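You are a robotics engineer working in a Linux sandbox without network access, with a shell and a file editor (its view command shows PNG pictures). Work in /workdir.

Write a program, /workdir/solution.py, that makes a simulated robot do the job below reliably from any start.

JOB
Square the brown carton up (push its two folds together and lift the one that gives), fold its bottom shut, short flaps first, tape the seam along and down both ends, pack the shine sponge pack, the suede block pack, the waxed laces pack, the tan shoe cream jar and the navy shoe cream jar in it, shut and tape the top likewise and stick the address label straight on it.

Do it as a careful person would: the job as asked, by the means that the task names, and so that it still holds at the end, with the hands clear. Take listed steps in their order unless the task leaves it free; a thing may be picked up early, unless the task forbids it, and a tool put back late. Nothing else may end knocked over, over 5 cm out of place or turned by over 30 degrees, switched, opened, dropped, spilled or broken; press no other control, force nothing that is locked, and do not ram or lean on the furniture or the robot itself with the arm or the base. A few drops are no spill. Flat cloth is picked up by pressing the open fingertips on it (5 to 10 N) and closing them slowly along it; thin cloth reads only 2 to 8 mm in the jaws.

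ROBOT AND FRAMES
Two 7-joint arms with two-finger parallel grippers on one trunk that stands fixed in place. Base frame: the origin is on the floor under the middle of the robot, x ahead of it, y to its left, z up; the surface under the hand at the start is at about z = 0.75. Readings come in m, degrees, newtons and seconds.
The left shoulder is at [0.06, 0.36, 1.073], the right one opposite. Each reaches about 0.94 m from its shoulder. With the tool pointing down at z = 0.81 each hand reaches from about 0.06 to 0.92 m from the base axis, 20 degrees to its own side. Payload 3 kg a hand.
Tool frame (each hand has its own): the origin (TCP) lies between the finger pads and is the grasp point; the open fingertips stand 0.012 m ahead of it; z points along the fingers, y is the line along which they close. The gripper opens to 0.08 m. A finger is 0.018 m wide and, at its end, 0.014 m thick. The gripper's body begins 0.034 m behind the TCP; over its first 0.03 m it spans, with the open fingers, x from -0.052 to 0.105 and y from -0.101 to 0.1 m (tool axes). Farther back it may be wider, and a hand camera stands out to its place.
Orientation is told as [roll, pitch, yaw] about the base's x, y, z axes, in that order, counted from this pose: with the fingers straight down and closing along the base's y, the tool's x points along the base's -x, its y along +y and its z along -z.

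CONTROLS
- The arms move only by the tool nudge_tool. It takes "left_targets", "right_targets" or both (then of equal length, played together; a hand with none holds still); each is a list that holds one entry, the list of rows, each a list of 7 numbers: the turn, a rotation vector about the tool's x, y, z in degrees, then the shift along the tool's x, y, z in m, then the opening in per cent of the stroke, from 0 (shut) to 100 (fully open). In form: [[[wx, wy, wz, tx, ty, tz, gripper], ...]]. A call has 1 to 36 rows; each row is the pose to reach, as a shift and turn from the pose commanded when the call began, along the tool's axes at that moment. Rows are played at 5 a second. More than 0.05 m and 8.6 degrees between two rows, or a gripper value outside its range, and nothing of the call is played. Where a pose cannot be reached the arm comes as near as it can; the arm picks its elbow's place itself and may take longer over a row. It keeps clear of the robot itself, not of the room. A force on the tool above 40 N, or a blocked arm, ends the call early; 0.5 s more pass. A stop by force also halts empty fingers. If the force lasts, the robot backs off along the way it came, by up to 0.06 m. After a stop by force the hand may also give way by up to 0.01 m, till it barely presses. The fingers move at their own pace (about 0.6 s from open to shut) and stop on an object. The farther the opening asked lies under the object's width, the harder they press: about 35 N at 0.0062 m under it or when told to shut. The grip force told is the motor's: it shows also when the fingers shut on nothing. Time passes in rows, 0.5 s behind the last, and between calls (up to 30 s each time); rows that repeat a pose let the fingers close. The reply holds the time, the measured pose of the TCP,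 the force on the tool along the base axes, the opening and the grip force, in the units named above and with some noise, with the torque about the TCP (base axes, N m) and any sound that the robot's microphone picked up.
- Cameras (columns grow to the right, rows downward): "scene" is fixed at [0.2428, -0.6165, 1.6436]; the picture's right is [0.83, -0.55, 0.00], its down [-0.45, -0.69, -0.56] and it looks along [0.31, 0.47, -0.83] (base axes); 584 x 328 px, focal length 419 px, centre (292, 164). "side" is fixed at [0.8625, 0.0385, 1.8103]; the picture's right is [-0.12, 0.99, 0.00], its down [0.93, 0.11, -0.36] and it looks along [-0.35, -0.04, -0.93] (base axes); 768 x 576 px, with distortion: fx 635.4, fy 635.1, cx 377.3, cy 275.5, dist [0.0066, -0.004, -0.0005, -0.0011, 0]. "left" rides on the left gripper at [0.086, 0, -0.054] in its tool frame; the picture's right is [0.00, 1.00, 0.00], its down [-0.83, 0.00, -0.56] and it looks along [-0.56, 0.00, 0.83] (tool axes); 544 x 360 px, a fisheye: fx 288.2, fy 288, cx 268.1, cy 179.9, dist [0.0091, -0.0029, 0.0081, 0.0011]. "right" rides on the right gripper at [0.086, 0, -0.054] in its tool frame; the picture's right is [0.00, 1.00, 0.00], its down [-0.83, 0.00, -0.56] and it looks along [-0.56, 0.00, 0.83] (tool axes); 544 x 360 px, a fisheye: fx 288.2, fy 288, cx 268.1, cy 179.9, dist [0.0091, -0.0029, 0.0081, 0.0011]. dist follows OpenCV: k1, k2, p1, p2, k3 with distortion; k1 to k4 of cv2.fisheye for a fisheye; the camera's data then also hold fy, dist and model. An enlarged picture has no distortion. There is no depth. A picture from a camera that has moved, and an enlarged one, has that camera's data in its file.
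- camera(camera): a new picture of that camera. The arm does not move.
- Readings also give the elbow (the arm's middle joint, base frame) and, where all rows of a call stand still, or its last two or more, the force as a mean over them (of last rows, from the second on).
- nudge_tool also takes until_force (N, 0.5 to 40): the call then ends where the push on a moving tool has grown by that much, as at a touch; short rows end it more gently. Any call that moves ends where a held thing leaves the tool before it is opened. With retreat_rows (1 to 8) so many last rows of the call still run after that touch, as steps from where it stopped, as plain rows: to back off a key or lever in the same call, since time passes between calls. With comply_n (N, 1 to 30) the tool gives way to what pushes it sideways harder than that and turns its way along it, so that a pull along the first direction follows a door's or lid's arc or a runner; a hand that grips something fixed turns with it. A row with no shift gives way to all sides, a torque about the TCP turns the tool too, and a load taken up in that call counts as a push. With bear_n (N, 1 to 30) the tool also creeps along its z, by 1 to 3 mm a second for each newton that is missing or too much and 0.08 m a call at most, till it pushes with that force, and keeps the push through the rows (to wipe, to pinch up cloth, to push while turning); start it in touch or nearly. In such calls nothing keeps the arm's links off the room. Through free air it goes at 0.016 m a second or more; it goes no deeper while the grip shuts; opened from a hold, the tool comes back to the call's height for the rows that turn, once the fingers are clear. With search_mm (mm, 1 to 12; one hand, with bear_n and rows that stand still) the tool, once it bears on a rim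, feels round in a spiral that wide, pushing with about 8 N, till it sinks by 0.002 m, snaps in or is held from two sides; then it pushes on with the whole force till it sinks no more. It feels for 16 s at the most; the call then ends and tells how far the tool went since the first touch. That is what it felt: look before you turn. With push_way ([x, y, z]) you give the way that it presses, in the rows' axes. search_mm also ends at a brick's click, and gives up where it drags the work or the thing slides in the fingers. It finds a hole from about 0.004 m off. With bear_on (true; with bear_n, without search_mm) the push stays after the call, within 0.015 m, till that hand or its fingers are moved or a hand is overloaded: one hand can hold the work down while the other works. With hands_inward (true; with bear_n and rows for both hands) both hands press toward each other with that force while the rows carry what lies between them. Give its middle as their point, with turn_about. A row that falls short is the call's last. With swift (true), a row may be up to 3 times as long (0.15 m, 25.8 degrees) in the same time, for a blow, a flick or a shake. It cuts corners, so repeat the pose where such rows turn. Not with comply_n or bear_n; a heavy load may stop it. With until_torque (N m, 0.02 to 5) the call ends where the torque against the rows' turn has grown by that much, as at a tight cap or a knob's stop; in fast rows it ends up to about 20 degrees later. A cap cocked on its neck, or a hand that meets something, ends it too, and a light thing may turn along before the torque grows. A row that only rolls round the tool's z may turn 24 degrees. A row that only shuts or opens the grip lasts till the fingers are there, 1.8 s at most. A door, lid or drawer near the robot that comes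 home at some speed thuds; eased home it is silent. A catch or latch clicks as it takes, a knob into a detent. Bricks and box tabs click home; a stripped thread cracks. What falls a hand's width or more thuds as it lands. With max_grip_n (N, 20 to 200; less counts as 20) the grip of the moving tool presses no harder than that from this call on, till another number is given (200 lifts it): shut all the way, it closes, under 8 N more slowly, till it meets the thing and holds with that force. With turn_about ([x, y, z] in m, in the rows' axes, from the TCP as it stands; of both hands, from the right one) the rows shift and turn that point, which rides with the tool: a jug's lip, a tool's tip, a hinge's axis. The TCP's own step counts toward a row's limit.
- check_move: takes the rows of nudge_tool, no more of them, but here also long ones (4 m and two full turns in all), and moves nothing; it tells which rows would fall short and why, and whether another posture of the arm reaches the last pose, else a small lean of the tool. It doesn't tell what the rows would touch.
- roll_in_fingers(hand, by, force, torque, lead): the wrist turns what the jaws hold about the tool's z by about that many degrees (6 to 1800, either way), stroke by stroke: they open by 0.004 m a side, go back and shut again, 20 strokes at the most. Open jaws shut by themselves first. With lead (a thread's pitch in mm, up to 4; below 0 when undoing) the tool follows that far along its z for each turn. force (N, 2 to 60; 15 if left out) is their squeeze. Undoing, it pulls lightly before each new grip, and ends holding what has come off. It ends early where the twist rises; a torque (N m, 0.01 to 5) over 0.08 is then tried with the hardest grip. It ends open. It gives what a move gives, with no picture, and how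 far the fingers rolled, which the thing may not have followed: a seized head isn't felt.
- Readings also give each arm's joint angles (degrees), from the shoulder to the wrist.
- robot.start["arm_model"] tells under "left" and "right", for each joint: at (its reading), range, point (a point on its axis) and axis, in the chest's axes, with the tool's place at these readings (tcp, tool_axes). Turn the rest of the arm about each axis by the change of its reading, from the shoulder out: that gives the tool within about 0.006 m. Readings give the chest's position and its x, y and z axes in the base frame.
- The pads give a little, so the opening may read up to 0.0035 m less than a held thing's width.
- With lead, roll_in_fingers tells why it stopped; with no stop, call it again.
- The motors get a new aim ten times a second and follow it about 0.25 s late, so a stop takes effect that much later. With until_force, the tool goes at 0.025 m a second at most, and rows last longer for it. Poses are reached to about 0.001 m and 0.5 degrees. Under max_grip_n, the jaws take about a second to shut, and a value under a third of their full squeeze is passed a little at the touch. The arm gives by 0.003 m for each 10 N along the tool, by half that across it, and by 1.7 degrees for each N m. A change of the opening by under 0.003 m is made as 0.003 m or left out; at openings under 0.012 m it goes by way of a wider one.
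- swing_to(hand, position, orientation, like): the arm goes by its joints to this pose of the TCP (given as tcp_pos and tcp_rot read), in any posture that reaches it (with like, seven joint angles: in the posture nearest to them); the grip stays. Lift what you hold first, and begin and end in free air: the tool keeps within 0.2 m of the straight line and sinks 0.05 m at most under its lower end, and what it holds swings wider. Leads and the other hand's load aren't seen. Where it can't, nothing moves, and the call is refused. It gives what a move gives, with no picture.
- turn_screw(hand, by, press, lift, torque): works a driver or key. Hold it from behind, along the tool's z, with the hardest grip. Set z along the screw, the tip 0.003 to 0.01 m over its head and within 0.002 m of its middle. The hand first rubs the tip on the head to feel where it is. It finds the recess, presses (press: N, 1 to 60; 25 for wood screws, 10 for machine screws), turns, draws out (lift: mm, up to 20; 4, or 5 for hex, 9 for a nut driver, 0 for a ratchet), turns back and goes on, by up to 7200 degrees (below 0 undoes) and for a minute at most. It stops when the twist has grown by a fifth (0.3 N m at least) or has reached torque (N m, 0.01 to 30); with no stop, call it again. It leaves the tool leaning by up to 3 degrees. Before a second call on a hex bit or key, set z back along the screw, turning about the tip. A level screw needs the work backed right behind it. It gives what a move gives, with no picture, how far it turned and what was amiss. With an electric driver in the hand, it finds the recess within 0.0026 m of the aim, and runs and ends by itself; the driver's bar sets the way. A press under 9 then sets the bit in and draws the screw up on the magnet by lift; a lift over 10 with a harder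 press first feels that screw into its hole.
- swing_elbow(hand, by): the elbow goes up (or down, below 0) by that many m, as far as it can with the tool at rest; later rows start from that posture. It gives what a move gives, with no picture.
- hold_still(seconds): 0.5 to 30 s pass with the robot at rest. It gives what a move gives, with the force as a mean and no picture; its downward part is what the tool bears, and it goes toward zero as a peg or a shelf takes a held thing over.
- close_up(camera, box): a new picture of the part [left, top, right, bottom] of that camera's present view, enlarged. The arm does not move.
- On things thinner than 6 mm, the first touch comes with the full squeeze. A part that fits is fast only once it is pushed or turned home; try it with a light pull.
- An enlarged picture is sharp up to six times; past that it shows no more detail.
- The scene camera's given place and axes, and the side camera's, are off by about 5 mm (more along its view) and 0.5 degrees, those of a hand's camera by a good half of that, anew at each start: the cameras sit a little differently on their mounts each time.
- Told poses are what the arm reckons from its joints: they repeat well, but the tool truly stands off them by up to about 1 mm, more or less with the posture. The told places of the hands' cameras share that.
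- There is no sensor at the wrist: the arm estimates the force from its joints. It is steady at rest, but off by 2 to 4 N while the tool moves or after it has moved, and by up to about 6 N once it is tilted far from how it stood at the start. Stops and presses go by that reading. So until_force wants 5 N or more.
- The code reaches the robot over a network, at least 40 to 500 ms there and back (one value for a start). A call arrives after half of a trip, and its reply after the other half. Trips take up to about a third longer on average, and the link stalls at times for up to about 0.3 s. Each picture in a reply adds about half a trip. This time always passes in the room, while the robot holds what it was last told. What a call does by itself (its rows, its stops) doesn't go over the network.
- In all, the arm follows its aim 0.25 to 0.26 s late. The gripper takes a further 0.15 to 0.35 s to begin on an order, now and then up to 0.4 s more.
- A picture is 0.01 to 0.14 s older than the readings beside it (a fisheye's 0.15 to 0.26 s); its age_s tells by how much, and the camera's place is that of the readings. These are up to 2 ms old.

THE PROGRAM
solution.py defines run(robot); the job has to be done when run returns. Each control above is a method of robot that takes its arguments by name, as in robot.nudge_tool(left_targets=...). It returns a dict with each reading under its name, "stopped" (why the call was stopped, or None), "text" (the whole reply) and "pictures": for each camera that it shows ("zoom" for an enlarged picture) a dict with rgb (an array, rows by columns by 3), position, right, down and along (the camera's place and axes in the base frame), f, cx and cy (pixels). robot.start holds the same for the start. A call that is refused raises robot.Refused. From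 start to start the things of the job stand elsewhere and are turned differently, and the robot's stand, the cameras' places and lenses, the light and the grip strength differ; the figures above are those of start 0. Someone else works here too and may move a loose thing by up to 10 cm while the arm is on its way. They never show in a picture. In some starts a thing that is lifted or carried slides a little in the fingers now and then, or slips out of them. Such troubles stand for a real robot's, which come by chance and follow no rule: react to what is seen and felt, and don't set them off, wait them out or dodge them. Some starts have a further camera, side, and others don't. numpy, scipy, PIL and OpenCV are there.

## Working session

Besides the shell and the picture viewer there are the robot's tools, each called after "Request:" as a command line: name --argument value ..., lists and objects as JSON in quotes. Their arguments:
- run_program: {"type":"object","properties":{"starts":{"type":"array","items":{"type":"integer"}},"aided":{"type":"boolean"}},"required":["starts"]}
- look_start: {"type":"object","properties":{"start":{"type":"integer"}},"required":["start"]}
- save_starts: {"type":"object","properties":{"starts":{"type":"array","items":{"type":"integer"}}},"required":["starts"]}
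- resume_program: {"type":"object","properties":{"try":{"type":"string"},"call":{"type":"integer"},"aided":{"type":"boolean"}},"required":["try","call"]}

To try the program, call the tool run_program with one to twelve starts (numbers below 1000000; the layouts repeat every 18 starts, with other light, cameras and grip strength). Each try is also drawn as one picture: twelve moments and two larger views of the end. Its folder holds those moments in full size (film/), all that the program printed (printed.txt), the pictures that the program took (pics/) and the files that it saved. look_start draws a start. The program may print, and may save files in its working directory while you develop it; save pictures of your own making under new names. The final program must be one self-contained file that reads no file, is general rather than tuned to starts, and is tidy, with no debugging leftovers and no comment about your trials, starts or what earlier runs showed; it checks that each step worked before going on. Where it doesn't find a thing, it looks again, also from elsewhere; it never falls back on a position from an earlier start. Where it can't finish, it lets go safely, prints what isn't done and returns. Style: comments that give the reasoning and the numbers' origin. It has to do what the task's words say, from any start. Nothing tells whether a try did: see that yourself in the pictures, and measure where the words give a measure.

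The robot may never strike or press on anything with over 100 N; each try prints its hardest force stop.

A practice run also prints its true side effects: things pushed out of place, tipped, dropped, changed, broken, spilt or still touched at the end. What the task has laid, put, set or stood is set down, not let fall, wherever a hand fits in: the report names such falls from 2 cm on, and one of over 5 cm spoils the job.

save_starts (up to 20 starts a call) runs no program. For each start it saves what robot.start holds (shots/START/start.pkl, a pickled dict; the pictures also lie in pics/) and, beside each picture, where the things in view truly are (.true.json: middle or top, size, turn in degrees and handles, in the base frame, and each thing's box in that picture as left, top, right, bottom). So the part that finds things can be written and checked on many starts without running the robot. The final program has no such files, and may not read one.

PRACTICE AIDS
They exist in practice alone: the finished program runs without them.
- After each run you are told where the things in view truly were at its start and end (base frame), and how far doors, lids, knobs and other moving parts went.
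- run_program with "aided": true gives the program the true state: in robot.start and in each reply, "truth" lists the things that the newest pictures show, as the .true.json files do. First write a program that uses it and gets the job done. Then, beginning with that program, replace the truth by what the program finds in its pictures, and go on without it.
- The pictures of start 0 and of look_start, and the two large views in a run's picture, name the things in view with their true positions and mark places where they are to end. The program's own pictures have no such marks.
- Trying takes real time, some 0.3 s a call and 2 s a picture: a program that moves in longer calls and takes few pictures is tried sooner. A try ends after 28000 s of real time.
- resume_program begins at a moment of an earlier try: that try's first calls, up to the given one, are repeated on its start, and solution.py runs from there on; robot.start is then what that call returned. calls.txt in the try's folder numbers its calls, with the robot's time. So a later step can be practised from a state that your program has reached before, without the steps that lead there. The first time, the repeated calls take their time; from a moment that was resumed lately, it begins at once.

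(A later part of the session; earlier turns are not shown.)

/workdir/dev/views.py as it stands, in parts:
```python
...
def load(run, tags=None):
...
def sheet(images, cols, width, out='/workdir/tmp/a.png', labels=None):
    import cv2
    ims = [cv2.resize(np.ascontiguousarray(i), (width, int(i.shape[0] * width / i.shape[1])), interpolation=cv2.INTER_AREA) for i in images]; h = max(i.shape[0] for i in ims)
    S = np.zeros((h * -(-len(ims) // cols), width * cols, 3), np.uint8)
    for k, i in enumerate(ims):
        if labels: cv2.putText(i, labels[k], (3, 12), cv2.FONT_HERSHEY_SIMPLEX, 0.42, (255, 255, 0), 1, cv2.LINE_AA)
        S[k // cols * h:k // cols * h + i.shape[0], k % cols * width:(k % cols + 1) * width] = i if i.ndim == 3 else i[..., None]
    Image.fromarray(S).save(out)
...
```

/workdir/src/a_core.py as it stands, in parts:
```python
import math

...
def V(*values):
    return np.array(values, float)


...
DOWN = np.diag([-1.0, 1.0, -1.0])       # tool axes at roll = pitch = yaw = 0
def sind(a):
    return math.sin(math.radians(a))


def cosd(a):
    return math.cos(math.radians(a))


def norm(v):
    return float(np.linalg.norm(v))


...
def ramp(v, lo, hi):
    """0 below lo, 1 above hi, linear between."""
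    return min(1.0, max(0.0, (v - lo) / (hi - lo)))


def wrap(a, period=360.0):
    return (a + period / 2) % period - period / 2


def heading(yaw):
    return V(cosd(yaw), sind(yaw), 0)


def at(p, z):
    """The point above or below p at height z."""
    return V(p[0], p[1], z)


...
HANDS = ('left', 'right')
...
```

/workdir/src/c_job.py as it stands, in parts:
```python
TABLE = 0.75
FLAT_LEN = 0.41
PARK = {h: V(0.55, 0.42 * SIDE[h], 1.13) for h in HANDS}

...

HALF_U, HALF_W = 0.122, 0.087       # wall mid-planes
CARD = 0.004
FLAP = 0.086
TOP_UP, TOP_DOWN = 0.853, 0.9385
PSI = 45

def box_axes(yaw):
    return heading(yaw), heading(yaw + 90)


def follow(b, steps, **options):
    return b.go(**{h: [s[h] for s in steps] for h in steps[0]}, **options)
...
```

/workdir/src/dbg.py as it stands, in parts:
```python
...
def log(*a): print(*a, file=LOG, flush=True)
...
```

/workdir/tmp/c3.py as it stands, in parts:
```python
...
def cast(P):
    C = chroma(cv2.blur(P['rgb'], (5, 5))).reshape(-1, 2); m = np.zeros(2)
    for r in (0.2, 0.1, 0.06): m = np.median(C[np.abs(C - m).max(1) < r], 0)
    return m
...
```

View /workdir/tmp/a.png

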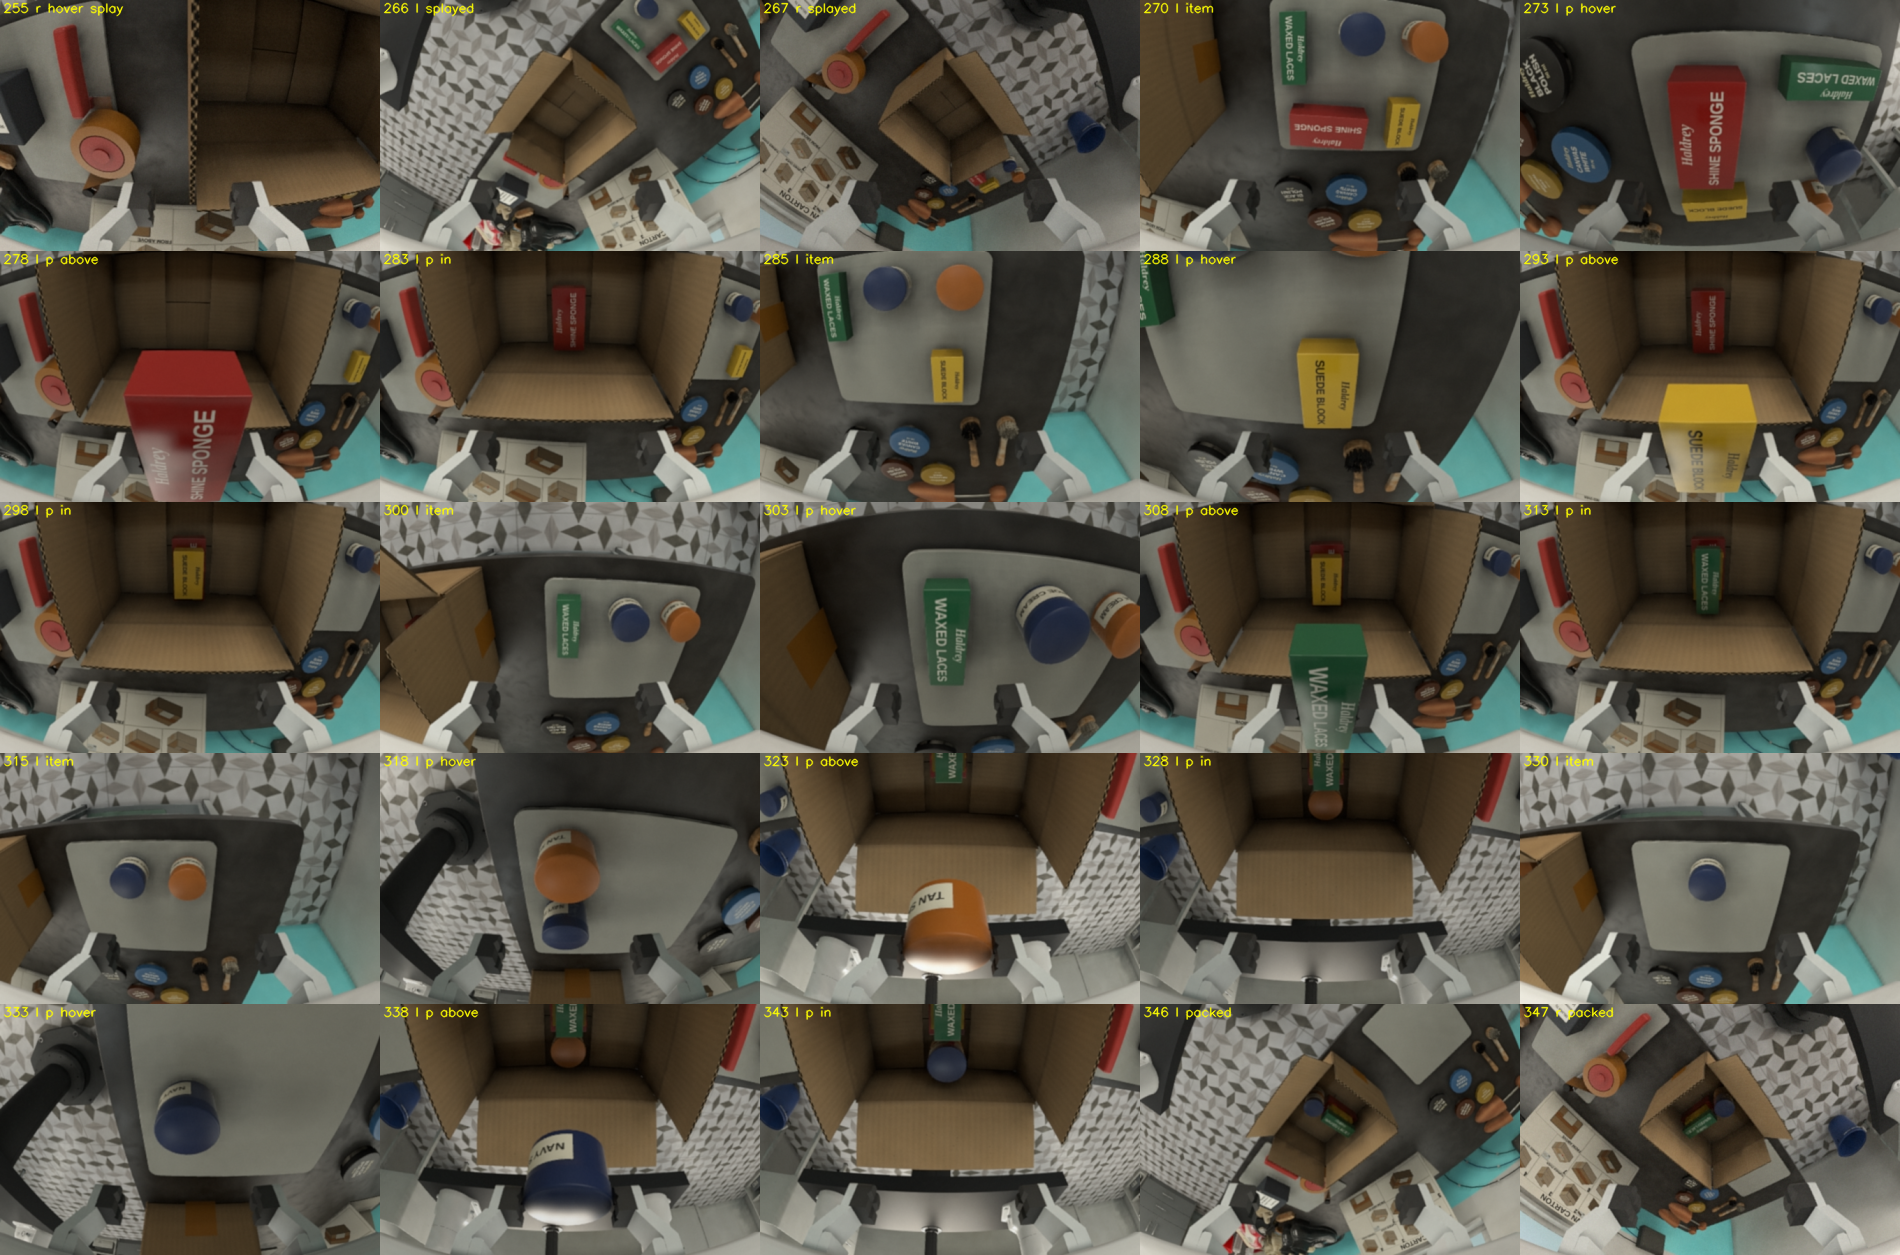

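```bash
cd /workdir; python3 - <<'E'
import json, glob
S = {}
for f in ['runs/061_start32/views.json', 'runs/058_start23/views.json']:
    for l in open(f):
        v = json.loads(l)
        for t in v['truth'] or []:
            if any(k in t['name'] for k in ('carton', 'gun', 'label', 'board', 'pack', 'jar', 'feeder', 'tape')): S.setdefault(t['name'], t)
for n, t in S.items(): print({k: v for k, v in t.items() if k not in ('box',)})
print(open(sorted(glob.glob('runs/061_start32/pics/*left.json'))[-1]).read())
print(open(sorted(glob.glob('runs/061_start32/pics/*scene.json'))[-1]).read())
E
python3 dev/views.py runs/061_start32 4 470 "gun,g hover,g held,hover tape,g held2,top end,label,l hover,l front,l held,l above,laid"
```

```text
{'name': 'brown carton', 'centre': [0.74, -0.058, 0.802], 'size': [0.24, 0.101, 0.004], 'yaw': -90.0, 'tilt': 90, 'foot_top_z': [0.752, 0.853]}
{'name': 'shine sponge pack', 'centre': [0.755, 0.224, 0.777], 'size': [0.1, 0.048, 0.036], 'yaw': -94.0, 'tilt': 0, 'foot_top_z': [0.759, 0.795]}
{'name': 'suede block pack', 'centre': [0.752, 0.329, 0.772], 'size': [0.07, 0.04, 0.026], 'yaw': 2.0, 'tilt': 0, 'foot_top_z': [0.759, 0.785]}
{'name': 'waxed laces pack', 'centre': [0.65, 0.183, 0.77], 'size': [0.09, 0.03, 0.022], 'yaw': -1.0, 'tilt': 0, 'foot_top_z': [0.759, 0.781]}
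{'name': 'tan shoe cream jar', 'centre': [0.632, 0.341, 0.779], 'size': [0.049, 0.049, 0.04], 'yaw': -91.0, 'tilt': 0, 'foot_top_z': [0.759, 0.799]}
{'name': 'navy shoe cream jar', 'centre': [0.631, 0.261, 0.779], 'size': [0.049, 0.049, 0.04], 'yaw': -91.0, 'tilt': 0, 'foot_top_z': [0.759, 0.799]}
{'name': 'address label', 'centre': [0.683, -0.507, 0.834], 'size': [0.076, 0.114, 0.0], 'yaw': -91.0, 'tilt': 0, 'foot_top_z': [0.833, 0.835]}
{'name': 'brown carton right top flap', 'centre': [0.653, -0.179, 0.892], 'handles': [[0.653, -0.179, 0.927]], 'moves': 'turns', 'axis': [-1.0, 0.0, 0.0], 'pivot': [0.653, -0.179, 0.849], 'now': 0.6, 'shut_open': [90.0, 0.0]}
{'name': 'label feeder', 'centre': [0.709, -0.507, 0.796], 'size': [0.12, 0.118, 0.075], 'yaw': -91.0, 'tilt': 0, 'foot_top_z': [0.759, 0.834]}
{'name': 'brown carton right wall', 'centre': [0.652, -0.179, 0.802], 'moves': 'turns', 'axis': [0.0, 0.0, -1.0], 'pivot': [0.738, -0.178, 0.802], 'now': 89.7, 'shut_open': [90.0, 0.0]}
{'name': 'red tape gun', 'centre': [0.76, -0.323, 0.788], 'size': [0.307, 0.125, 0.058], 'yaw': -1.0, 'tilt': 0, 'foot_top_z': [0.759, 0.817], 'handles': [[0.666, -0.338, 0.788]]}
{'name': 'tape gun board', 'centre': [0.758, -0.435, 0.754], 'size': [0.28, 0.36, 0.009], 'yaw': -91.0, 'tilt': 0, 'foot_top_z': [0.75, 0.759]}
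{'name': 'brown carton back top flap', 'centre': [0.568, -0.057, 0.896], 'handles': [[0.568, -0.057, 0.931]], 'moves': 'turns', 'axis': [0.01, 1.0, 0.0], 'pivot': [0.567, -0.057, 0.853], 'now': 1.3, 'shut_open': [90.0, 0.0]}
{'name': 'order board', 'centre': [0.698, 0.265, 0.754], 'size': [0.23, 0.225, 0.009], 'yaw': -91.0, 'tilt': 0, 'foot_top_z': [0.75, 0.759]}
{'name': 'brown carton left top flap', 'centre': [0.654, 0.065, 0.892], 'handles': [[0.654, 0.065, 0.927]], 'moves': 'turns', 'axis': [1.0, 0.0, 0.0], 'pivot': [0.654, 0.064, 0.849], 'now': -0.5, 'shut_open': [90.0, 0.0]}
{'name': 'brown carton inside', 'top': [0.654, -0.057, 0.758], 'size': [0.228, 0.158], 'yaw': -90.0}
{'name': 'brown carton front top flap', 'centre': [0.74, -0.058, 0.896], 'handles': [[0.74, -0.058, 0.931]], 'moves': 'turns', 'axis': [-0.01, -1.0, 0.0], 'pivot': [0.74, -0.058, 0.853], 'now': 0.5, 'shut_open': [90.0, 0.0]}
{'name': 'brown carton left wall', 'centre': [0.654, 0.064, 0.802], 'moves': 'turns', 'axis': [0.0, 0.0, -1.0], 'pivot': [0.569, 0.063, 0.802], 'now': 89.7, 'shut_open': [90.0, 0.0]}
{'name': 'brown carton back wall', 'centre': [0.567, -0.057, 0.802], 'moves': 'turns', 'axis': [0.0, 0.0, -1.0], 'pivot': [0.568, -0.177, 0.802], 'now': 90.3, 'shut_open': [90.0, 0.0]}
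{'name': 'brown carton right bottom flap', 'centre': [0.653, -0.136, 0.756], 'handles': [[0.68, -0.102, 0.756]], 'moves': 'turns', 'axis': [1.0, 0.0, 0.0], 'pivot': [0.653, -0.179, 0.756], 'now': 89.9, 'shut_open': [90.0, 0.0]}
{'name': 'brown carton front bottom flap', 'centre': [0.697, -0.058, 0.752], 'handles': [[0.663, -0.018, 0.752]], 'moves': 'turns', 'axis': [0.01, 1.0, 0.0], 'pivot': [0.74, -0.058, 0.752], 'now': 90.2, 'shut_open': [90.0, 0.0]}
{'name': 'brown carton left bottom flap', 'centre': [0.653, 0.021, 0.756], 'handles': [[0.626, -0.013, 0.755]], 'moves': 'turns', 'axis': [-1.0, 0.0, 0.0], 'pivot': [0.654, 0.064, 0.756], 'now': 89.9, 'shut_open': [90.0, 0.0]}
{'name': 'brown carton back bottom flap', 'centre': [0.609, -0.057, 0.752], 'handles': [[0.644, -0.097, 0.752]], 'moves': 'turns', 'axis': [-0.01, -1.0, 0.0], 'pivot': [0.566, -0.057, 0.752], 'now': 90.0, 'shut_open': [90.0, 0.0]}
{"position": [0.4772, 0.1676, 1.1649], "right": [0.7883, 0.6153, 0.0034], "down": [0.4944, -0.6366, 0.5918], "along": [0.3663, -0.4648, -0.8061], "f": 288.2, "cx": 268.1, "cy": 179.9, "fy": 288.0, "dist": [0.0091, -0.0029, 0.0081, 0.0011], "model": "fisheye", "age_s": 0.228}
{"position": [0.1237, -0.6346, 1.4446], "right": [0.6307, -0.776, 0.0], "down": [-0.4706, -0.3825, -0.7951], "along": [0.617, 0.5015, -0.6064], "f": 450.6, "cx": 292.0, "cy": 164.0, "age_s": 0.068}
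```

View /workdir/tmp/a.png

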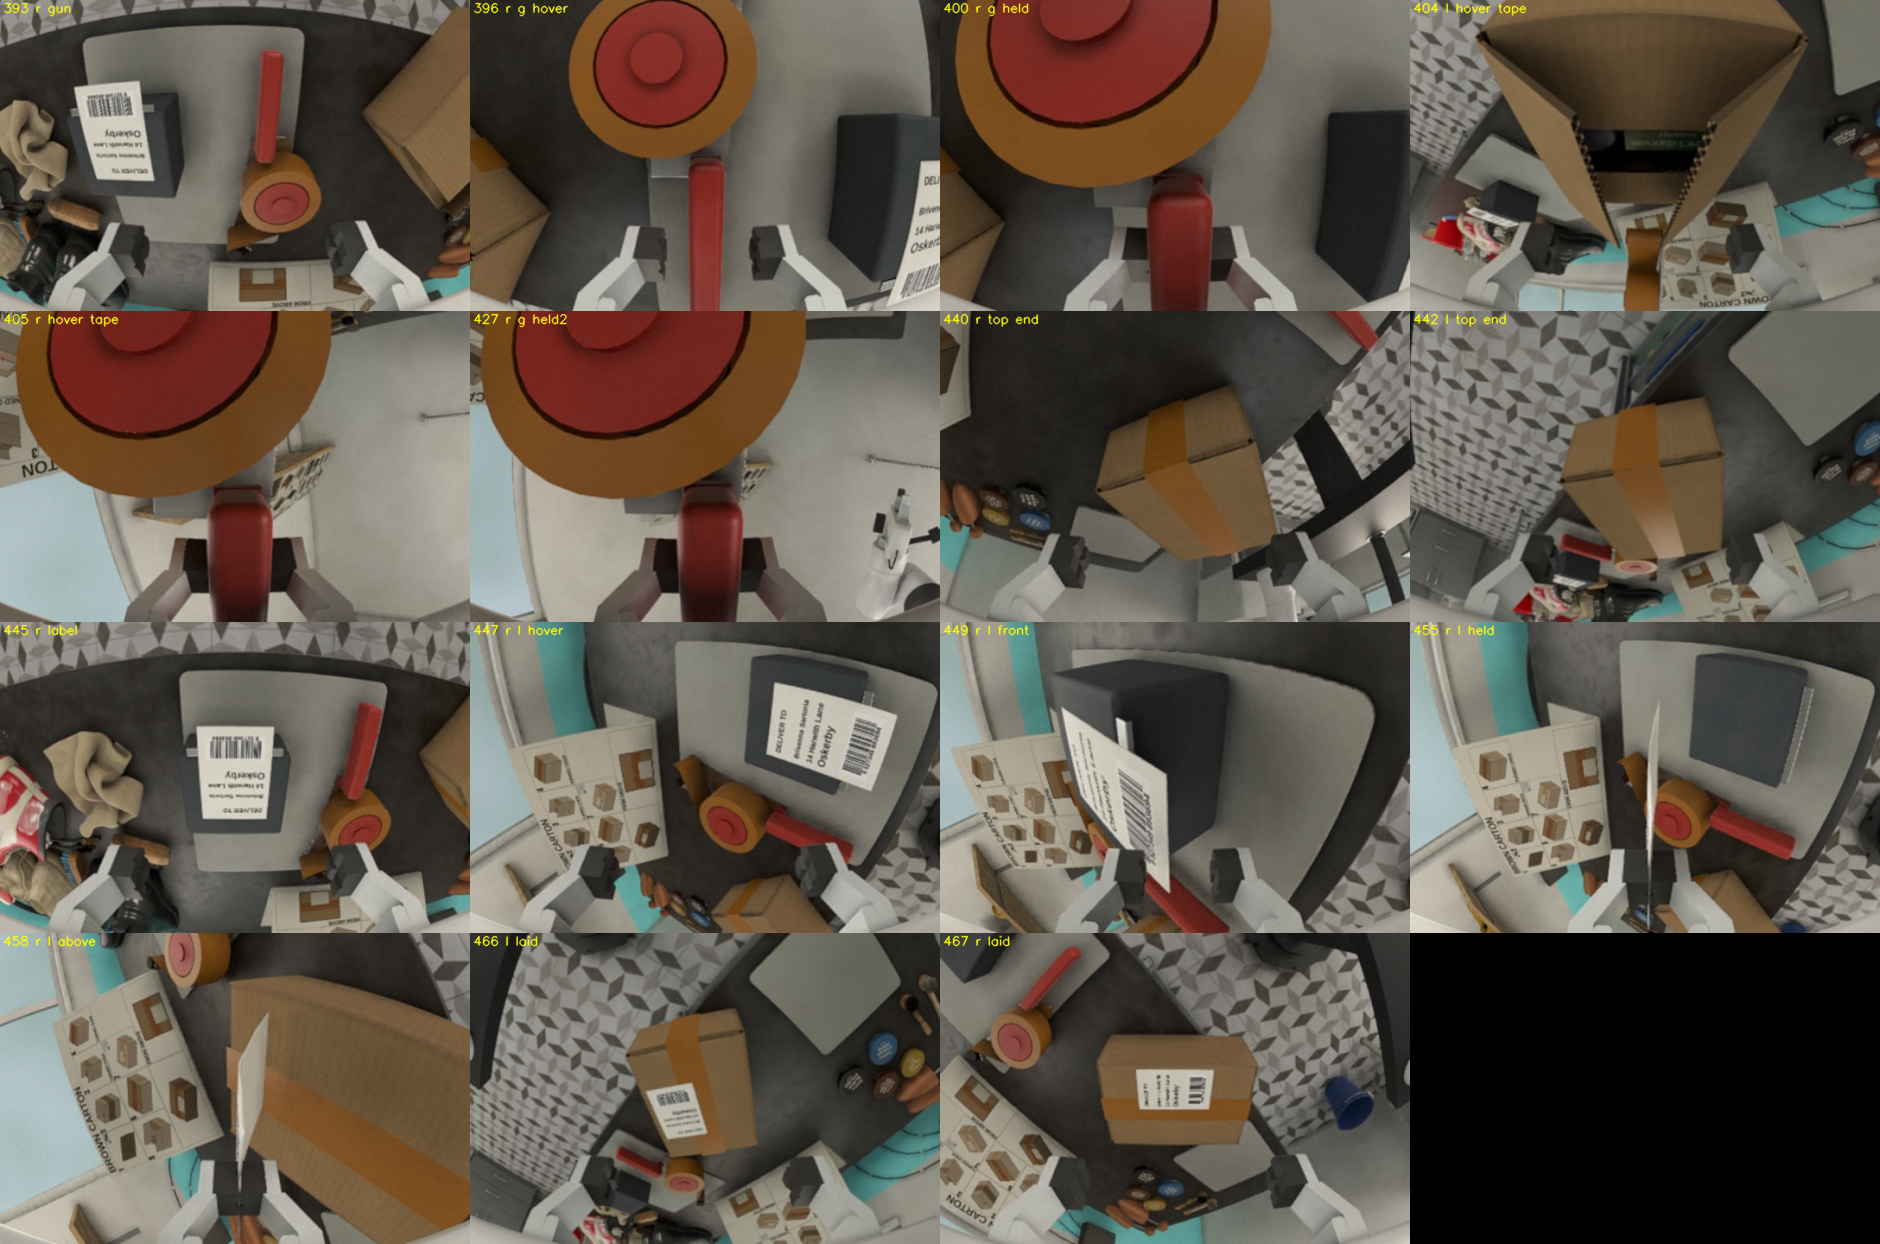

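```bash
cd /workdir; cat > src/b_see.py <<'E'


# ---------------------------------------------------------------------------------------------
# The things, as lists of convex solids (arrays of corners). Sizes are those of the products.
# ---------------------------------------------------------------------------------------------

TABLE = 0.75
BOARD_TOP = TABLE + 0.009
CARD, FLAP = 0.004, 0.086           # the card's thickness; a flap from its crease to its free edge
HALF_U, HALF_W = 0.122, 0.087       # from the carton's middle to the middle of a short and a long wall
FLAT_LEN, TUBE_LEN = 0.41, 0.273    # the flat from fold to fold, and from flap edge to flap edge
LID_FILLED, LID_UPTURNED = 0.853, 0.9385    # the shut top, upright and standing on the other flaps
LABEL_Z, LABEL_SIZE = 0.834, (0.114, 0.076)
SIGNS = V(*[(i, j, k) for i in (-1, 1) for j in (-1, 1) for k in (-1, 1)])
RING = V(*[(cosd(a), sind(a), 0) for a in range(0, 360, 18)])


def box_axes(yaw):
    """w across the carton (or along any other thing), u square to it on its left."""
    return heading(yaw), heading(yaw + 90)


def block(middle, a, b, c):
    """The solid that reaches by +-a, +-b and +-c from its middle."""
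    return middle + SIGNS @ np.array([a, b, c])


def slab(x, y, yaw, size, top, height):
    w, u = box_axes(yaw)
    return block(V(x, y, top - height / 2), w * size[0] / 2, u * size[1] / 2, Z * height / 2)


def drum(middle, radius, low, high):
    return np.vstack([at(middle, z) + RING * radius for z in (low, high)])


def lying_tube(x, y, yaw, skew):
    """The carton on a long wall whose middle is (x, y), with the short walls risen by skew (2 is flat)."""
    w, u = box_axes(yaw)
    short = 0.085 * (Z * sind(skew) - u * cosd(skew))
    thick = CARD * (1 - ramp(skew, 10, 30) / 2)
    walls = block(V(x, y, TABLE + thick) + short, w * TUBE_LEN / 2, u * 0.12, short)
    return [np.vstack([walls + Z * thick, walls - Z * thick, walls + u * CARD * sind(skew), walls - u * CARD * sind(skew)])]


def standing_tube(lid, x, y, yaw, skew, *flaps):
    """flaps: how far the near, far, right and left one are turned in (0 upright, 90 shut)."""
    w, u = box_axes(yaw)
    d = w * sind(skew) - u * cosd(skew)         # along the short walls
    n = u * sind(skew) + w * cosd(skew)
    c, eaves = V(x, y, 0), lid - CARD
    solids = [block(at(c, (TABLE + eaves) / 2), u * (HALF_U + CARD / 2), d * (HALF_W + CARD / 2), Z * (eaves - TABLE) / 2)]
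    creases = [(at(c + s * d * HALF_W, lid - 0.002), u * 0.119, -s * w) for s in (-1, 1)]
    creases += [(at(c + s * u * HALF_U, lid - 0.006), d * 0.083, -s * n) for s in (-1, 1)]
    for (crease, half, inward), angle in zip(creases, flaps):
        out = inward * sind(angle) + Z * cosd(angle)
        solids.append(block(crease + out * FLAP / 2, half, out * FLAP / 2, (inward * cosd(angle) - Z * sind(angle)) * CARD / 2))
    return solids


def gun_reds(x, y, yaw):
    """The red parts of the gun lying on its side, with the handle's middle at (x, y)."""
    w, u = box_axes(yaw)
    hub = V(x, y, 0) + w * GUNP[0] + u * GUNP[1]
    return [slab(x + w[0] * GUNP[5], y + w[1] * GUNP[5], yaw, (GUNP[6], GUNP[7]), GUNP[8], GUNP[9]), drum(hub, GUNP[2], GUNP[3], GUNP[4])]


GUNP = [0.127, 0.028, 0.037, 0.812, 0.813, 0.0, 0.12, 0.022, 0.804, 0.032]


# ---------------------------------------------------------------------------------------------
# Seeing: a thing is found by fitting the outline of its solids to its colour in the pictures
# ---------------------------------------------------------------------------------------------

# Colour is taken as (ln R/G, ln G/B), which shade does not change. Each entry: the hue of that
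# pair and how far off it may be (degrees), and the least and the most strength.
COLOURS = {'card': (56, 17, 0.2, 0.62), 'red': (2, 16, 0.38, 9), 'yellow': (79, 13, 0.5, 9),
           'green': (152, 32, 0.22, 9), 'tan': (47, 15, 0.5, 9), 'navy': (-111, 30, 0.2, 9)}
PLANE_F, PLANE_SIZE = 288, (800, 688)       # a flat picture that holds all of the fisheye's


def chroma(rgb):
    level = np.log(cv2.GaussianBlur(rgb.astype(np.float32), (0, 0), 0.7) + 4)
    return level[..., :2] - level[..., 1:], level[..., 1]


def camera_rays(picture, pixels):
    """Unit rays in the fisheye's own axes."""
    xy = (pixels - V(picture['cx'], picture['cy'])) / V(picture['f'], picture['fy'])
    drawn = np.linalg.norm(xy, axis=-1, keepdims=True) + 1e-9
    angle = drawn
    for _ in range(6):
        angle = drawn / np.polyval(np.r_[picture['dist'][::-1], 1], angle ** 2)
    return np.concatenate([xy / drawn * np.sin(angle), np.cos(angle)], -1)


def camera_pose(picture, mount):
    axes = Rotation.from_matrix(np.column_stack([picture[k] for k in ('right', 'down', 'along')])).as_matrix()
    return V(*picture['position']) + axes @ mount[3:], axes @ Rotation.from_rotvec(mount[:3]).as_matrix()


class Lens:
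    """What is the same in all pictures of one hand's camera: distortion, colour cast, mount error."""

    def __init__(self, picture):
        x, y = np.meshgrid(*[(np.arange(n) - n / 2) / PLANE_F for n in PLANE_SIZE])
        r = np.hypot(x, y) + 1e-9
        angle = np.arctan(r)
        scale = angle * np.polyval(np.r_[picture['dist'][::-1], 1], angle ** 2) / r
        self.map = np.dstack([picture['cx'] + picture['f'] * x * scale, picture['cy'] + picture['fy'] * y * scale]).astype(np.float32)
        # Each pixel of the flat picture counts for the part of a real one that it shows.
        self.weight = (angle / r * np.cos(angle) ** 2 * self.flatten(np.ones(picture['rgb'].shape[:2]))).astype(np.float32)
        self.mount = np.zeros(6)
        # Table, floor and robot are grey and fill most of a view from high up.
        tones = chroma(picture['rgb'])[0].reshape(-1, 2)
        self.cast = np.zeros(2, np.float32)
        for near in (0.2, 0.1):
            self.cast = np.median(tones[np.linalg.norm(tones - self.cast, axis=1) < near], axis=0)

    def flatten(self, image):
        return cv2.remap(image.astype(np.float32), self.map, None, cv2.INTER_LINEAR)

    def calibrate(self, pictures, beyond):
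        """The mount is off by some 3 mm and 0.3 degrees, which is too much for the jaws. Find the
        correction under which the rays to the same spots in different pictures meet. Only spots on
        the table (x over `beyond`) are used, as the floor's pattern repeats itself."""
        sift, spots = cv2.SIFT_create(contrastThreshold=0.02, enable_precise_upscale=True), []
        for picture in pictures:
            grey = cv2.normalize(cv2.cvtColor(picture['rgb'], cv2.COLOR_RGB2GRAY), None, 0, 255, cv2.NORM_MINMAX)
            points, marks = sift.detectAndCompute(grey, None)
            rays = camera_rays(picture, V(*[p.pt for p in points]))
            origin, axes = camera_pose(picture, self.mount)
            x = origin[0] + (rays @ axes[0]) * (BOARD_TOP - origin[2]) / (rays @ axes[2])
            keep = (x > beyond) & (V(*[p.size for p in points]) < 12)
            spots.append((picture, rays[keep], marks[keep]))

        def meet(one, a, other, b, mount):
            (p, A), (q, B) = camera_pose(one, mount), camera_pose(other, mount)
            a, b = a @ A.T, b @ B.T
            square = np.cross(a, b)
            size = (square ** 2).sum(1) + 1e-9
            far = (np.cross(q - p, b) * square).sum(1) / size
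            return square @ (q - p) / np.sqrt(size), far, p[2] + far * a[:, 2]

        pairs = []
        for (one, a, marks_a), (other, b, marks_b) in itertools.combinations(spots, 2):
            if min(len(a), len(b)) < 3 or norm(V(*one['position']) - other['position']) < 0.05:
                continue
            best = [m for m, n in cv2.BFMatcher().knnMatch(marks_a, marks_b, k=2) if m.distance < 0.85 * n.distance]
            a, b = a[[m.queryIdx for m in best]], b[[m.trainIdx for m in best]]
            gap, far, z = meet(one, a, other, b, self.mount)
            keep = (abs(gap) < 0.015) & (far > 0.15) & (abs(z - 0.84) < 0.11)
            pairs.append((one, a[keep], other, b[keep]))

        def misses(mount, spread):
            gaps = [np.divide(*meet(*pair, mount)[:2]) / spread for pair in pairs]
            return np.concatenate(gaps + [mount[:3] / 0.005, mount[3:] / 0.003])

        for spread in (0.006, 0.0015):      # radians: the mount's error first, then half a pixel
            self.mount = optimize.least_squares(misses, self.mount, loss='cauchy', x_scale=0.003, args=(spread,)).x
        return sum(len(pair[1]) for pair in pairs)


class View:
    """One picture, with the solids that hide part of it (the robot's own hands)."""

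    def __init__(self, picture, lens, hiding):
        self.picture, self.lens, self.hiding = picture, lens, hiding
        self.origin, self.axes = camera_pose(picture, lens.mount)

    def cover(self, solids, shrink=1):
        """The mask of the flat picture's pixels that these solids fill."""
        mask = np.zeros((PLANE_SIZE[1] // shrink, PLANE_SIZE[0] // shrink), np.uint8)
        for solid in solids:
            seen = (solid - self.origin) @ self.axes
            ahead = seen[:, 2] > 0.005
            if not ahead.all():             # cut off what lies behind the camera
                a, b = seen[ahead][:, None], seen[~ahead][None]
                seen = np.vstack([a[:, 0], (a + (b - a) * ((a[..., 2:] - 0.005) / (a[..., 2:] - b[..., 2:]))).reshape(-1, 3)])
            if len(seen):
                pixels = (seen[:, :2] / seen[:, 2:] * PLANE_F + V(*PLANE_SIZE) / 2 + 0.5) / shrink - 0.5
                cv2.fillConvexPoly(mask, cv2.convexHull((pixels * 16).astype(np.int32)), 1, shift=4)
        return mask

    def votes(self, colour, hiding=()):
        """Per pixel of the flat picture: up to +1 for this colour, -1 against, 0 where nothing can be told."""
        tones, level = chroma(self.picture['rgb'])
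        a, b = np.moveaxis(tones - self.lens.cast, -1, 0)
        strength = np.hypot(a, b)
        if colour == 'board':       # lighter than the grey around it
            grey = (strength < 0.2).astype(np.float32)
            around = cv2.GaussianBlur(level * grey, (0, 0), 5) / (cv2.GaussianBlur(grey, (0, 0), 5) + 1e-3)
            vote = np.clip((level - around) / 0.08, -1, 1) * grey
        elif colour == 'white':     # the label is far lighter than all else near it
            vote = np.clip(np.minimum((level - np.percentile(level, 99) + 0.3) / 0.1, (0.24 - strength) / 0.05), -1, 1)
        else:
            hue, spread, least, most = COLOURS[colour]
            off = abs(wrap(np.degrees(np.arctan2(b, a)) - hue))
            vote = np.clip(np.minimum((spread - off) / 5, (strength - least) / 0.06), -1, 1)
            vote = np.minimum(vote, np.clip((most - strength) / 0.06, 0, 1)) * np.clip((np.exp(level) - 10) / 10, 0.1, 1)
        known = 1 - self.cover(list(self.hiding) + list(hiding))
        return self.lens.flatten(vote) * self.lens.weight * known, self.lens.weight * known


class Finder:
    """Fits a shape to one colour in a few views at once."""

    def __init__(self, views, colour, shape, hiding=()):
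        self.views, self.shape = views, shape
        self.maps = {1: [view.votes(colour, hiding) for view in views]}
        small = (PLANE_SIZE[0] // 4, PLANE_SIZE[1] // 4)
        self.maps[4] = [[16 * cv2.resize(m, small, interpolation=cv2.INTER_AREA) for m in pair] for pair in self.maps[1]]

    def score(self, pose, shrink):
        solids, total = self.shape(*pose), 0.0
        for view, (votes, _) in zip(self.views, self.maps[shrink]):
            mask = view.cover(solids, shrink)
            x, y, w, h = cv2.boundingRect(mask)
            total += float(np.einsum('ij,ij', votes[y:y + h, x:x + w], mask[y:y + h, x:x + w]))
        return total

    def refine(self, pose, steps, usual=None, shrinks=(4, 1, 1)):
        """Climb to the best fit. Parts with no step stay; with `usual`, a part that the pictures
        leave open keeps to that value, at the price of 20 pixels for being one step off."""
        pose, steps = V(*pose), V(*steps)
        free = np.eye(len(pose))[steps > 0] * steps

        def cost(change, shrink):
            tried = pose + change @ free
            held = 0 if usual is None else np.nansum(((tried - usual) / np.where(steps > 0, steps, 1)) ** 2)
            return 20 * held - self.score(tried, shrink)

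        for size, shrink in zip((1.0, 0.4, 0.15), shrinks):
            start = np.vstack([np.zeros(len(free)), np.eye(len(free)) * size])
            found = optimize.minimize(cost, start[0], args=(shrink,), method='Nelder-Mead', options=dict(
                initial_simplex=start - start.mean(0), xatol=0.03 * shrink, fatol=np.inf, maxfev=70 * len(free)))
            pose = pose + found.x @ free
        return pose

    def quality(self, pose):
        """How well the outline parts the colour from the rest: 1 at best, 0 or less where nothing is."""
        solids, sums = self.shape(*pose), np.zeros((2, 2))
        for view, maps in zip(self.views, self.maps[1]):
            mask = view.cover(solids)
            bands = mask - cv2.erode(mask, np.ones((11, 11))), cv2.dilate(mask, np.ones((11, 11))) - mask
            sums += [[(m * band).sum() for m in maps] for band in bands]
        inside, outside = sums[:, 0] / (sums[:, 1] + 100)
        return (inside - outside) / 2

    def search(self, poses, steps, usual=None):
        """The best fit that starts from any of these poses, and its quality."""
        ranked = sorted(poses, key=lambda pose: -self.score(pose, 4))
        starts = []
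        for pose in ranked[:60]:
            if len(starts) < 3 and all(norm(V(*pose[:2]) - other[:2]) > 2.5 * steps[0] for other in starts):
                starts.append(V(*pose))
        pose = max((self.refine(start, steps, usual, (4, 4)) for start in starts), key=self.quality)
        pose = self.refine(pose, steps, usual)
        return pose, self.quality(pose)


def around(middle, reach, step, yaws, *rest):
    """Poses on a grid that reaches so far from `middle` in x and y."""
    offsets = np.arange(-(reach // step), reach // step + 1) * step
    return [(middle[0] + dx, middle[1] + dy, yaw, *rest) for dx in offsets for dy in offsets for yaw in yaws]


def hand_solids(p, R, width):
    """A hand's two fingers, its body with the camera, and its wrist, with 2 mm to spare."""
    fingers = [V(*[(x, s * (width / 2 + y), z) for x in (-0.011, 0.011) for y, z in
                   ((-0.002, 0.014), (0.016, 0.014), (0.03, -0.012), (0.032, -0.04), (-0.002, -0.04))]) for s in (-1, 1)]
    body = block(V(0, 0, -0.07), X * 0.034, Y * 0.104, Z * 0.038)
    rest = [block(V(0.028, 0, -0.062), X * 0.08, Y * 0.03, Z * 0.02), drum(V(0, 0, 0), 0.06, -0.27, -0.1)]
    return [p + solid @ R.T for solid in fingers + [body] + rest]
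E
sed -i 's/^import math$/import itertools\nimport math/' src/a_core.py
python3 - <<'E'
s = open('/workdir/src/c_job.py').read()
s = s.replace("TABLE = 0.75\nFLAT_LEN = 0.41\n", "")
s = s.replace("HALF_U, HALF_W = 0.122, 0.087       # wall mid-planes\nCARD = 0.004\nFLAP = 0.086\n", "").replace("def box_axes(yaw):\n    return heading(yaw), heading(yaw + 90)\n\n\n", "")
open('/workdir/src/c_job.py', 'w').write(s)
E
cat > dev/see.py <<'E'
"""Offline harness for the perception."""
import sys, os, pickle, time; sys.path.insert(0, '/workdir/dev')
import views as VW
for f in ('a_core', 'b_see'): exec(compile(open(f'/workdir/src/{f}.py').read(), f, 'exec'))
RUNS = ['057_start22', '057_start29', '057_start34', '058_start37', '058_start52', '058_start32', '058_start40', '058_start23', '058_start48', '061_start32']
def hiding(P):
    S = P.get('state'); h = P['camera']
    if not S:
        A = np.column_stack([P['right'], P['down'], P['along']]); C = np.column_stack([Y, V(-cosd(34), 0, -sind(34)), V(-sind(34), 0, cosd(34))]); R = A @ C.T
        return hand_solids(P['position'] - R @ V(0.086, 0, -0.054), R, 0.08)[:3]
    out = []
    for k in HANDS:
        s = hand_solids(V(*S[k + '_tcp_pos']), Rotation.from_euler('xyz', S[k + '_tcp_rot'], degrees=True).as_matrix() @ DOWN, S[k + '_grip_width'])
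        out += s[:3] if k == h else s
    return out
def lenses(run):
    base = {'061_start32': '058_start32'}.get(run, run); f = f'/workdir/tmp/lens_{base}.pkl'
    Ps = VW.load('/workdir/runs/' + base, ('overview', 'survey', 'flat')); L = {}
    old = pickle.load(open(f, 'rb')) if os.path.exists(f) else {}
    for h in HANDS:
        mine = [P for P in Ps if P['camera'] == h]; L[h] = Lens(mine[0])
        if h in old: L[h].mount = old[h]
        else:
            T = {}; [T.update(P['T']) for P in Ps]
            n = L[h].calibrate(mine, T['address label']['centre'][0] - 0.14); print(run, h, n, np.degrees(L[h].mount[:3]).round(2), (L[h].mount[3:] * 1000).round(1), L[h].cast.round(2))
    pickle.dump({h: L[h].mount for h in HANDS}, open(f, 'wb')); return L
def groups(run, tags):
    """consecutive pictures with one tag"""
    L = lenses(run); out = []; last = None; known = {}
    for P in VW.load('/workdir/runs/' + run):
        known = dict(known, **P['T'])
        if P['camera'] not in HANDS: continue
        if P['tag'] in tags:
            v = View(P, L[P['camera']], hiding(P))
            if last and last[0] == P['tag'] and P['n'] - last[1] <= 2: out[-1][1].append(v); out[-1][2] = known
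            else: out.append([P['tag'], [v], known])
        last = (P['tag'], P['n'])
    return out
def drawn(view, solids, votes=None, crop=True):
    im = np.dstack([view.lens.flatten(view.picture['rgb'][..., k]) for k in range(3)]).clip(0, 255)
    if votes is not None:
        v = votes[0] / (view.lens.weight + 1e-6); im = im * 0.6 + np.dstack([np.clip(-v, 0, 1) * 25, np.clip(v, 0, 1) * 110, (votes[1] == 0) * 70])
    im = np.ascontiguousarray(im.clip(0, 255).astype(np.uint8)); m = view.cover(solids)
    cv2.drawContours(im, cv2.findContours(m, cv2.RETR_LIST, cv2.CHAIN_APPROX_NONE)[0], -1, (255, 0, 255), 1)
    if crop and m.any():
        x, y, w, h = cv2.boundingRect(m); r = int(max(w, h) * 0.62) + 8; im = cv2.getRectSubPix(im, (2 * r, 2 * r), (x + w / 2, y + h / 2))
    return im
def true_box(T):
    th = ([t['now'] if 'back' not in n else 180 - t['now'] for n, t in T.items() if n.endswith('wall')] + [90])[0]
    F = V(*T['brown carton']['centre']); yaw = wrap(T['brown carton']['yaw'] + 65, 180) + 25; w, u = box_axes(yaw); s = 1 if F[2] > 0.85 else -1
    return at(F + s * HALF_W * (w * sind(th) - u * cosd(th)), 0), yaw, th, s
def pmap(f, items):
    from multiprocessing import Pool
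    cv2.setNumThreads(1)
    with Pool(2) as p: return p.map(f, items, chunksize=1)
E
cat > tmp/p1.py <<'E'
import sys; sys.path.insert(0, '/workdir/dev')
from see import *
for r in RUNS: lenses(r)
ims = []; lab = []
for r, tags in (('058_start52', ('overview', 'hover slide', 'open', 'stood', 'hover square', 'hover long')), ('058_start40', ('overview', 'tape0', 'hover turn'))):
    for tag, vs, T in groups(r, tags):
        for v in vs: ims.append(drawn(v, [], v.votes('card'), False)); lab.append(tag)
VW.sheet(ims, 5, 380, labels=lab)
E
time python3 tmp/p1.py
```

```text
057_start22 left 450 [ 0.12 -0.13 -0.21] [ 1.5 -4.1  1.5] [0.03 0.03]
057_start22 right 446 [-0.03  0.28 -0.14] [-0.6  0.   5.2] [0.02 0.01]
057_start29 left 452 [-0.15  0.14  0.32] [-0.5  2.  -2.1] [-0.    0.03]
057_start29 right 516 [-0.17  0.13 -0.08] [1.7 1.1 0.4] [0.05 0.04]
057_start34 left 314 [-0.33 -0.03 -0.12] [ 1.5 -0.1 -4.2] [0.01 0.03]
057_start34 right 298 [-0.01 -0.03 -0.1 ] [ 4.   0.6 -5.5] [0.02 0.02]
058_start37 left 904 [ 0.16 -0.09 -0.18] [-1.6 -1.  -8.6] [0.07 0.1 ]
058_start37 right 887 [ 0.1   0.2  -0.19] [-0.6  1.3 -1.1] [0.03 0.08]
058_start52 left 537 [ 0.19 -0.19  0.03] [ 2.1  0.9 -2.5] [0.02 0.02]
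058_start52 right 541 [-0.29 -0.27 -0.37] [ 0.6  2.4 -1.7] [0. 0.]
058_start32 left 1047 [-0.07  0.19 -0.23] [ -0.8   3.5 -14.9] [0.02 0.07]
058_start32 right 1031 [ 0.32 -0.22  0.43] [-1.7  2.3  2.4] [0.03 0.07]
058_start40 left 788 [-0.15 -0.22  0.24] [ 1.2  2.2 -3.2] [0.02 0.03]
058_start40 right 863 [ 0.06  0.04 -0.01] [4.7 3.4 2.9] [0.04 0.04]
058_start23 left 1109 [-0.22 -0.25  0.1 ] [-0.5 -2.1  3.4] [0.   0.06]
058_start23 right 997 [-0.02  0.01 -0.07] [ 2.7 -0.5  2.2] [0.01 0.07]
058_start48 left 997 [-0.21 -0.03 -0.35] [ 1.6  0.3 -1.9] [-0.05 -0.02]
058_start48 right 869 [-0.05  0.03 -0.28] [-1.1  1.5  0.4] [-0.02  0.01]
real	0m12.599s
user	0m15.283s
sys	0m0.412s
```

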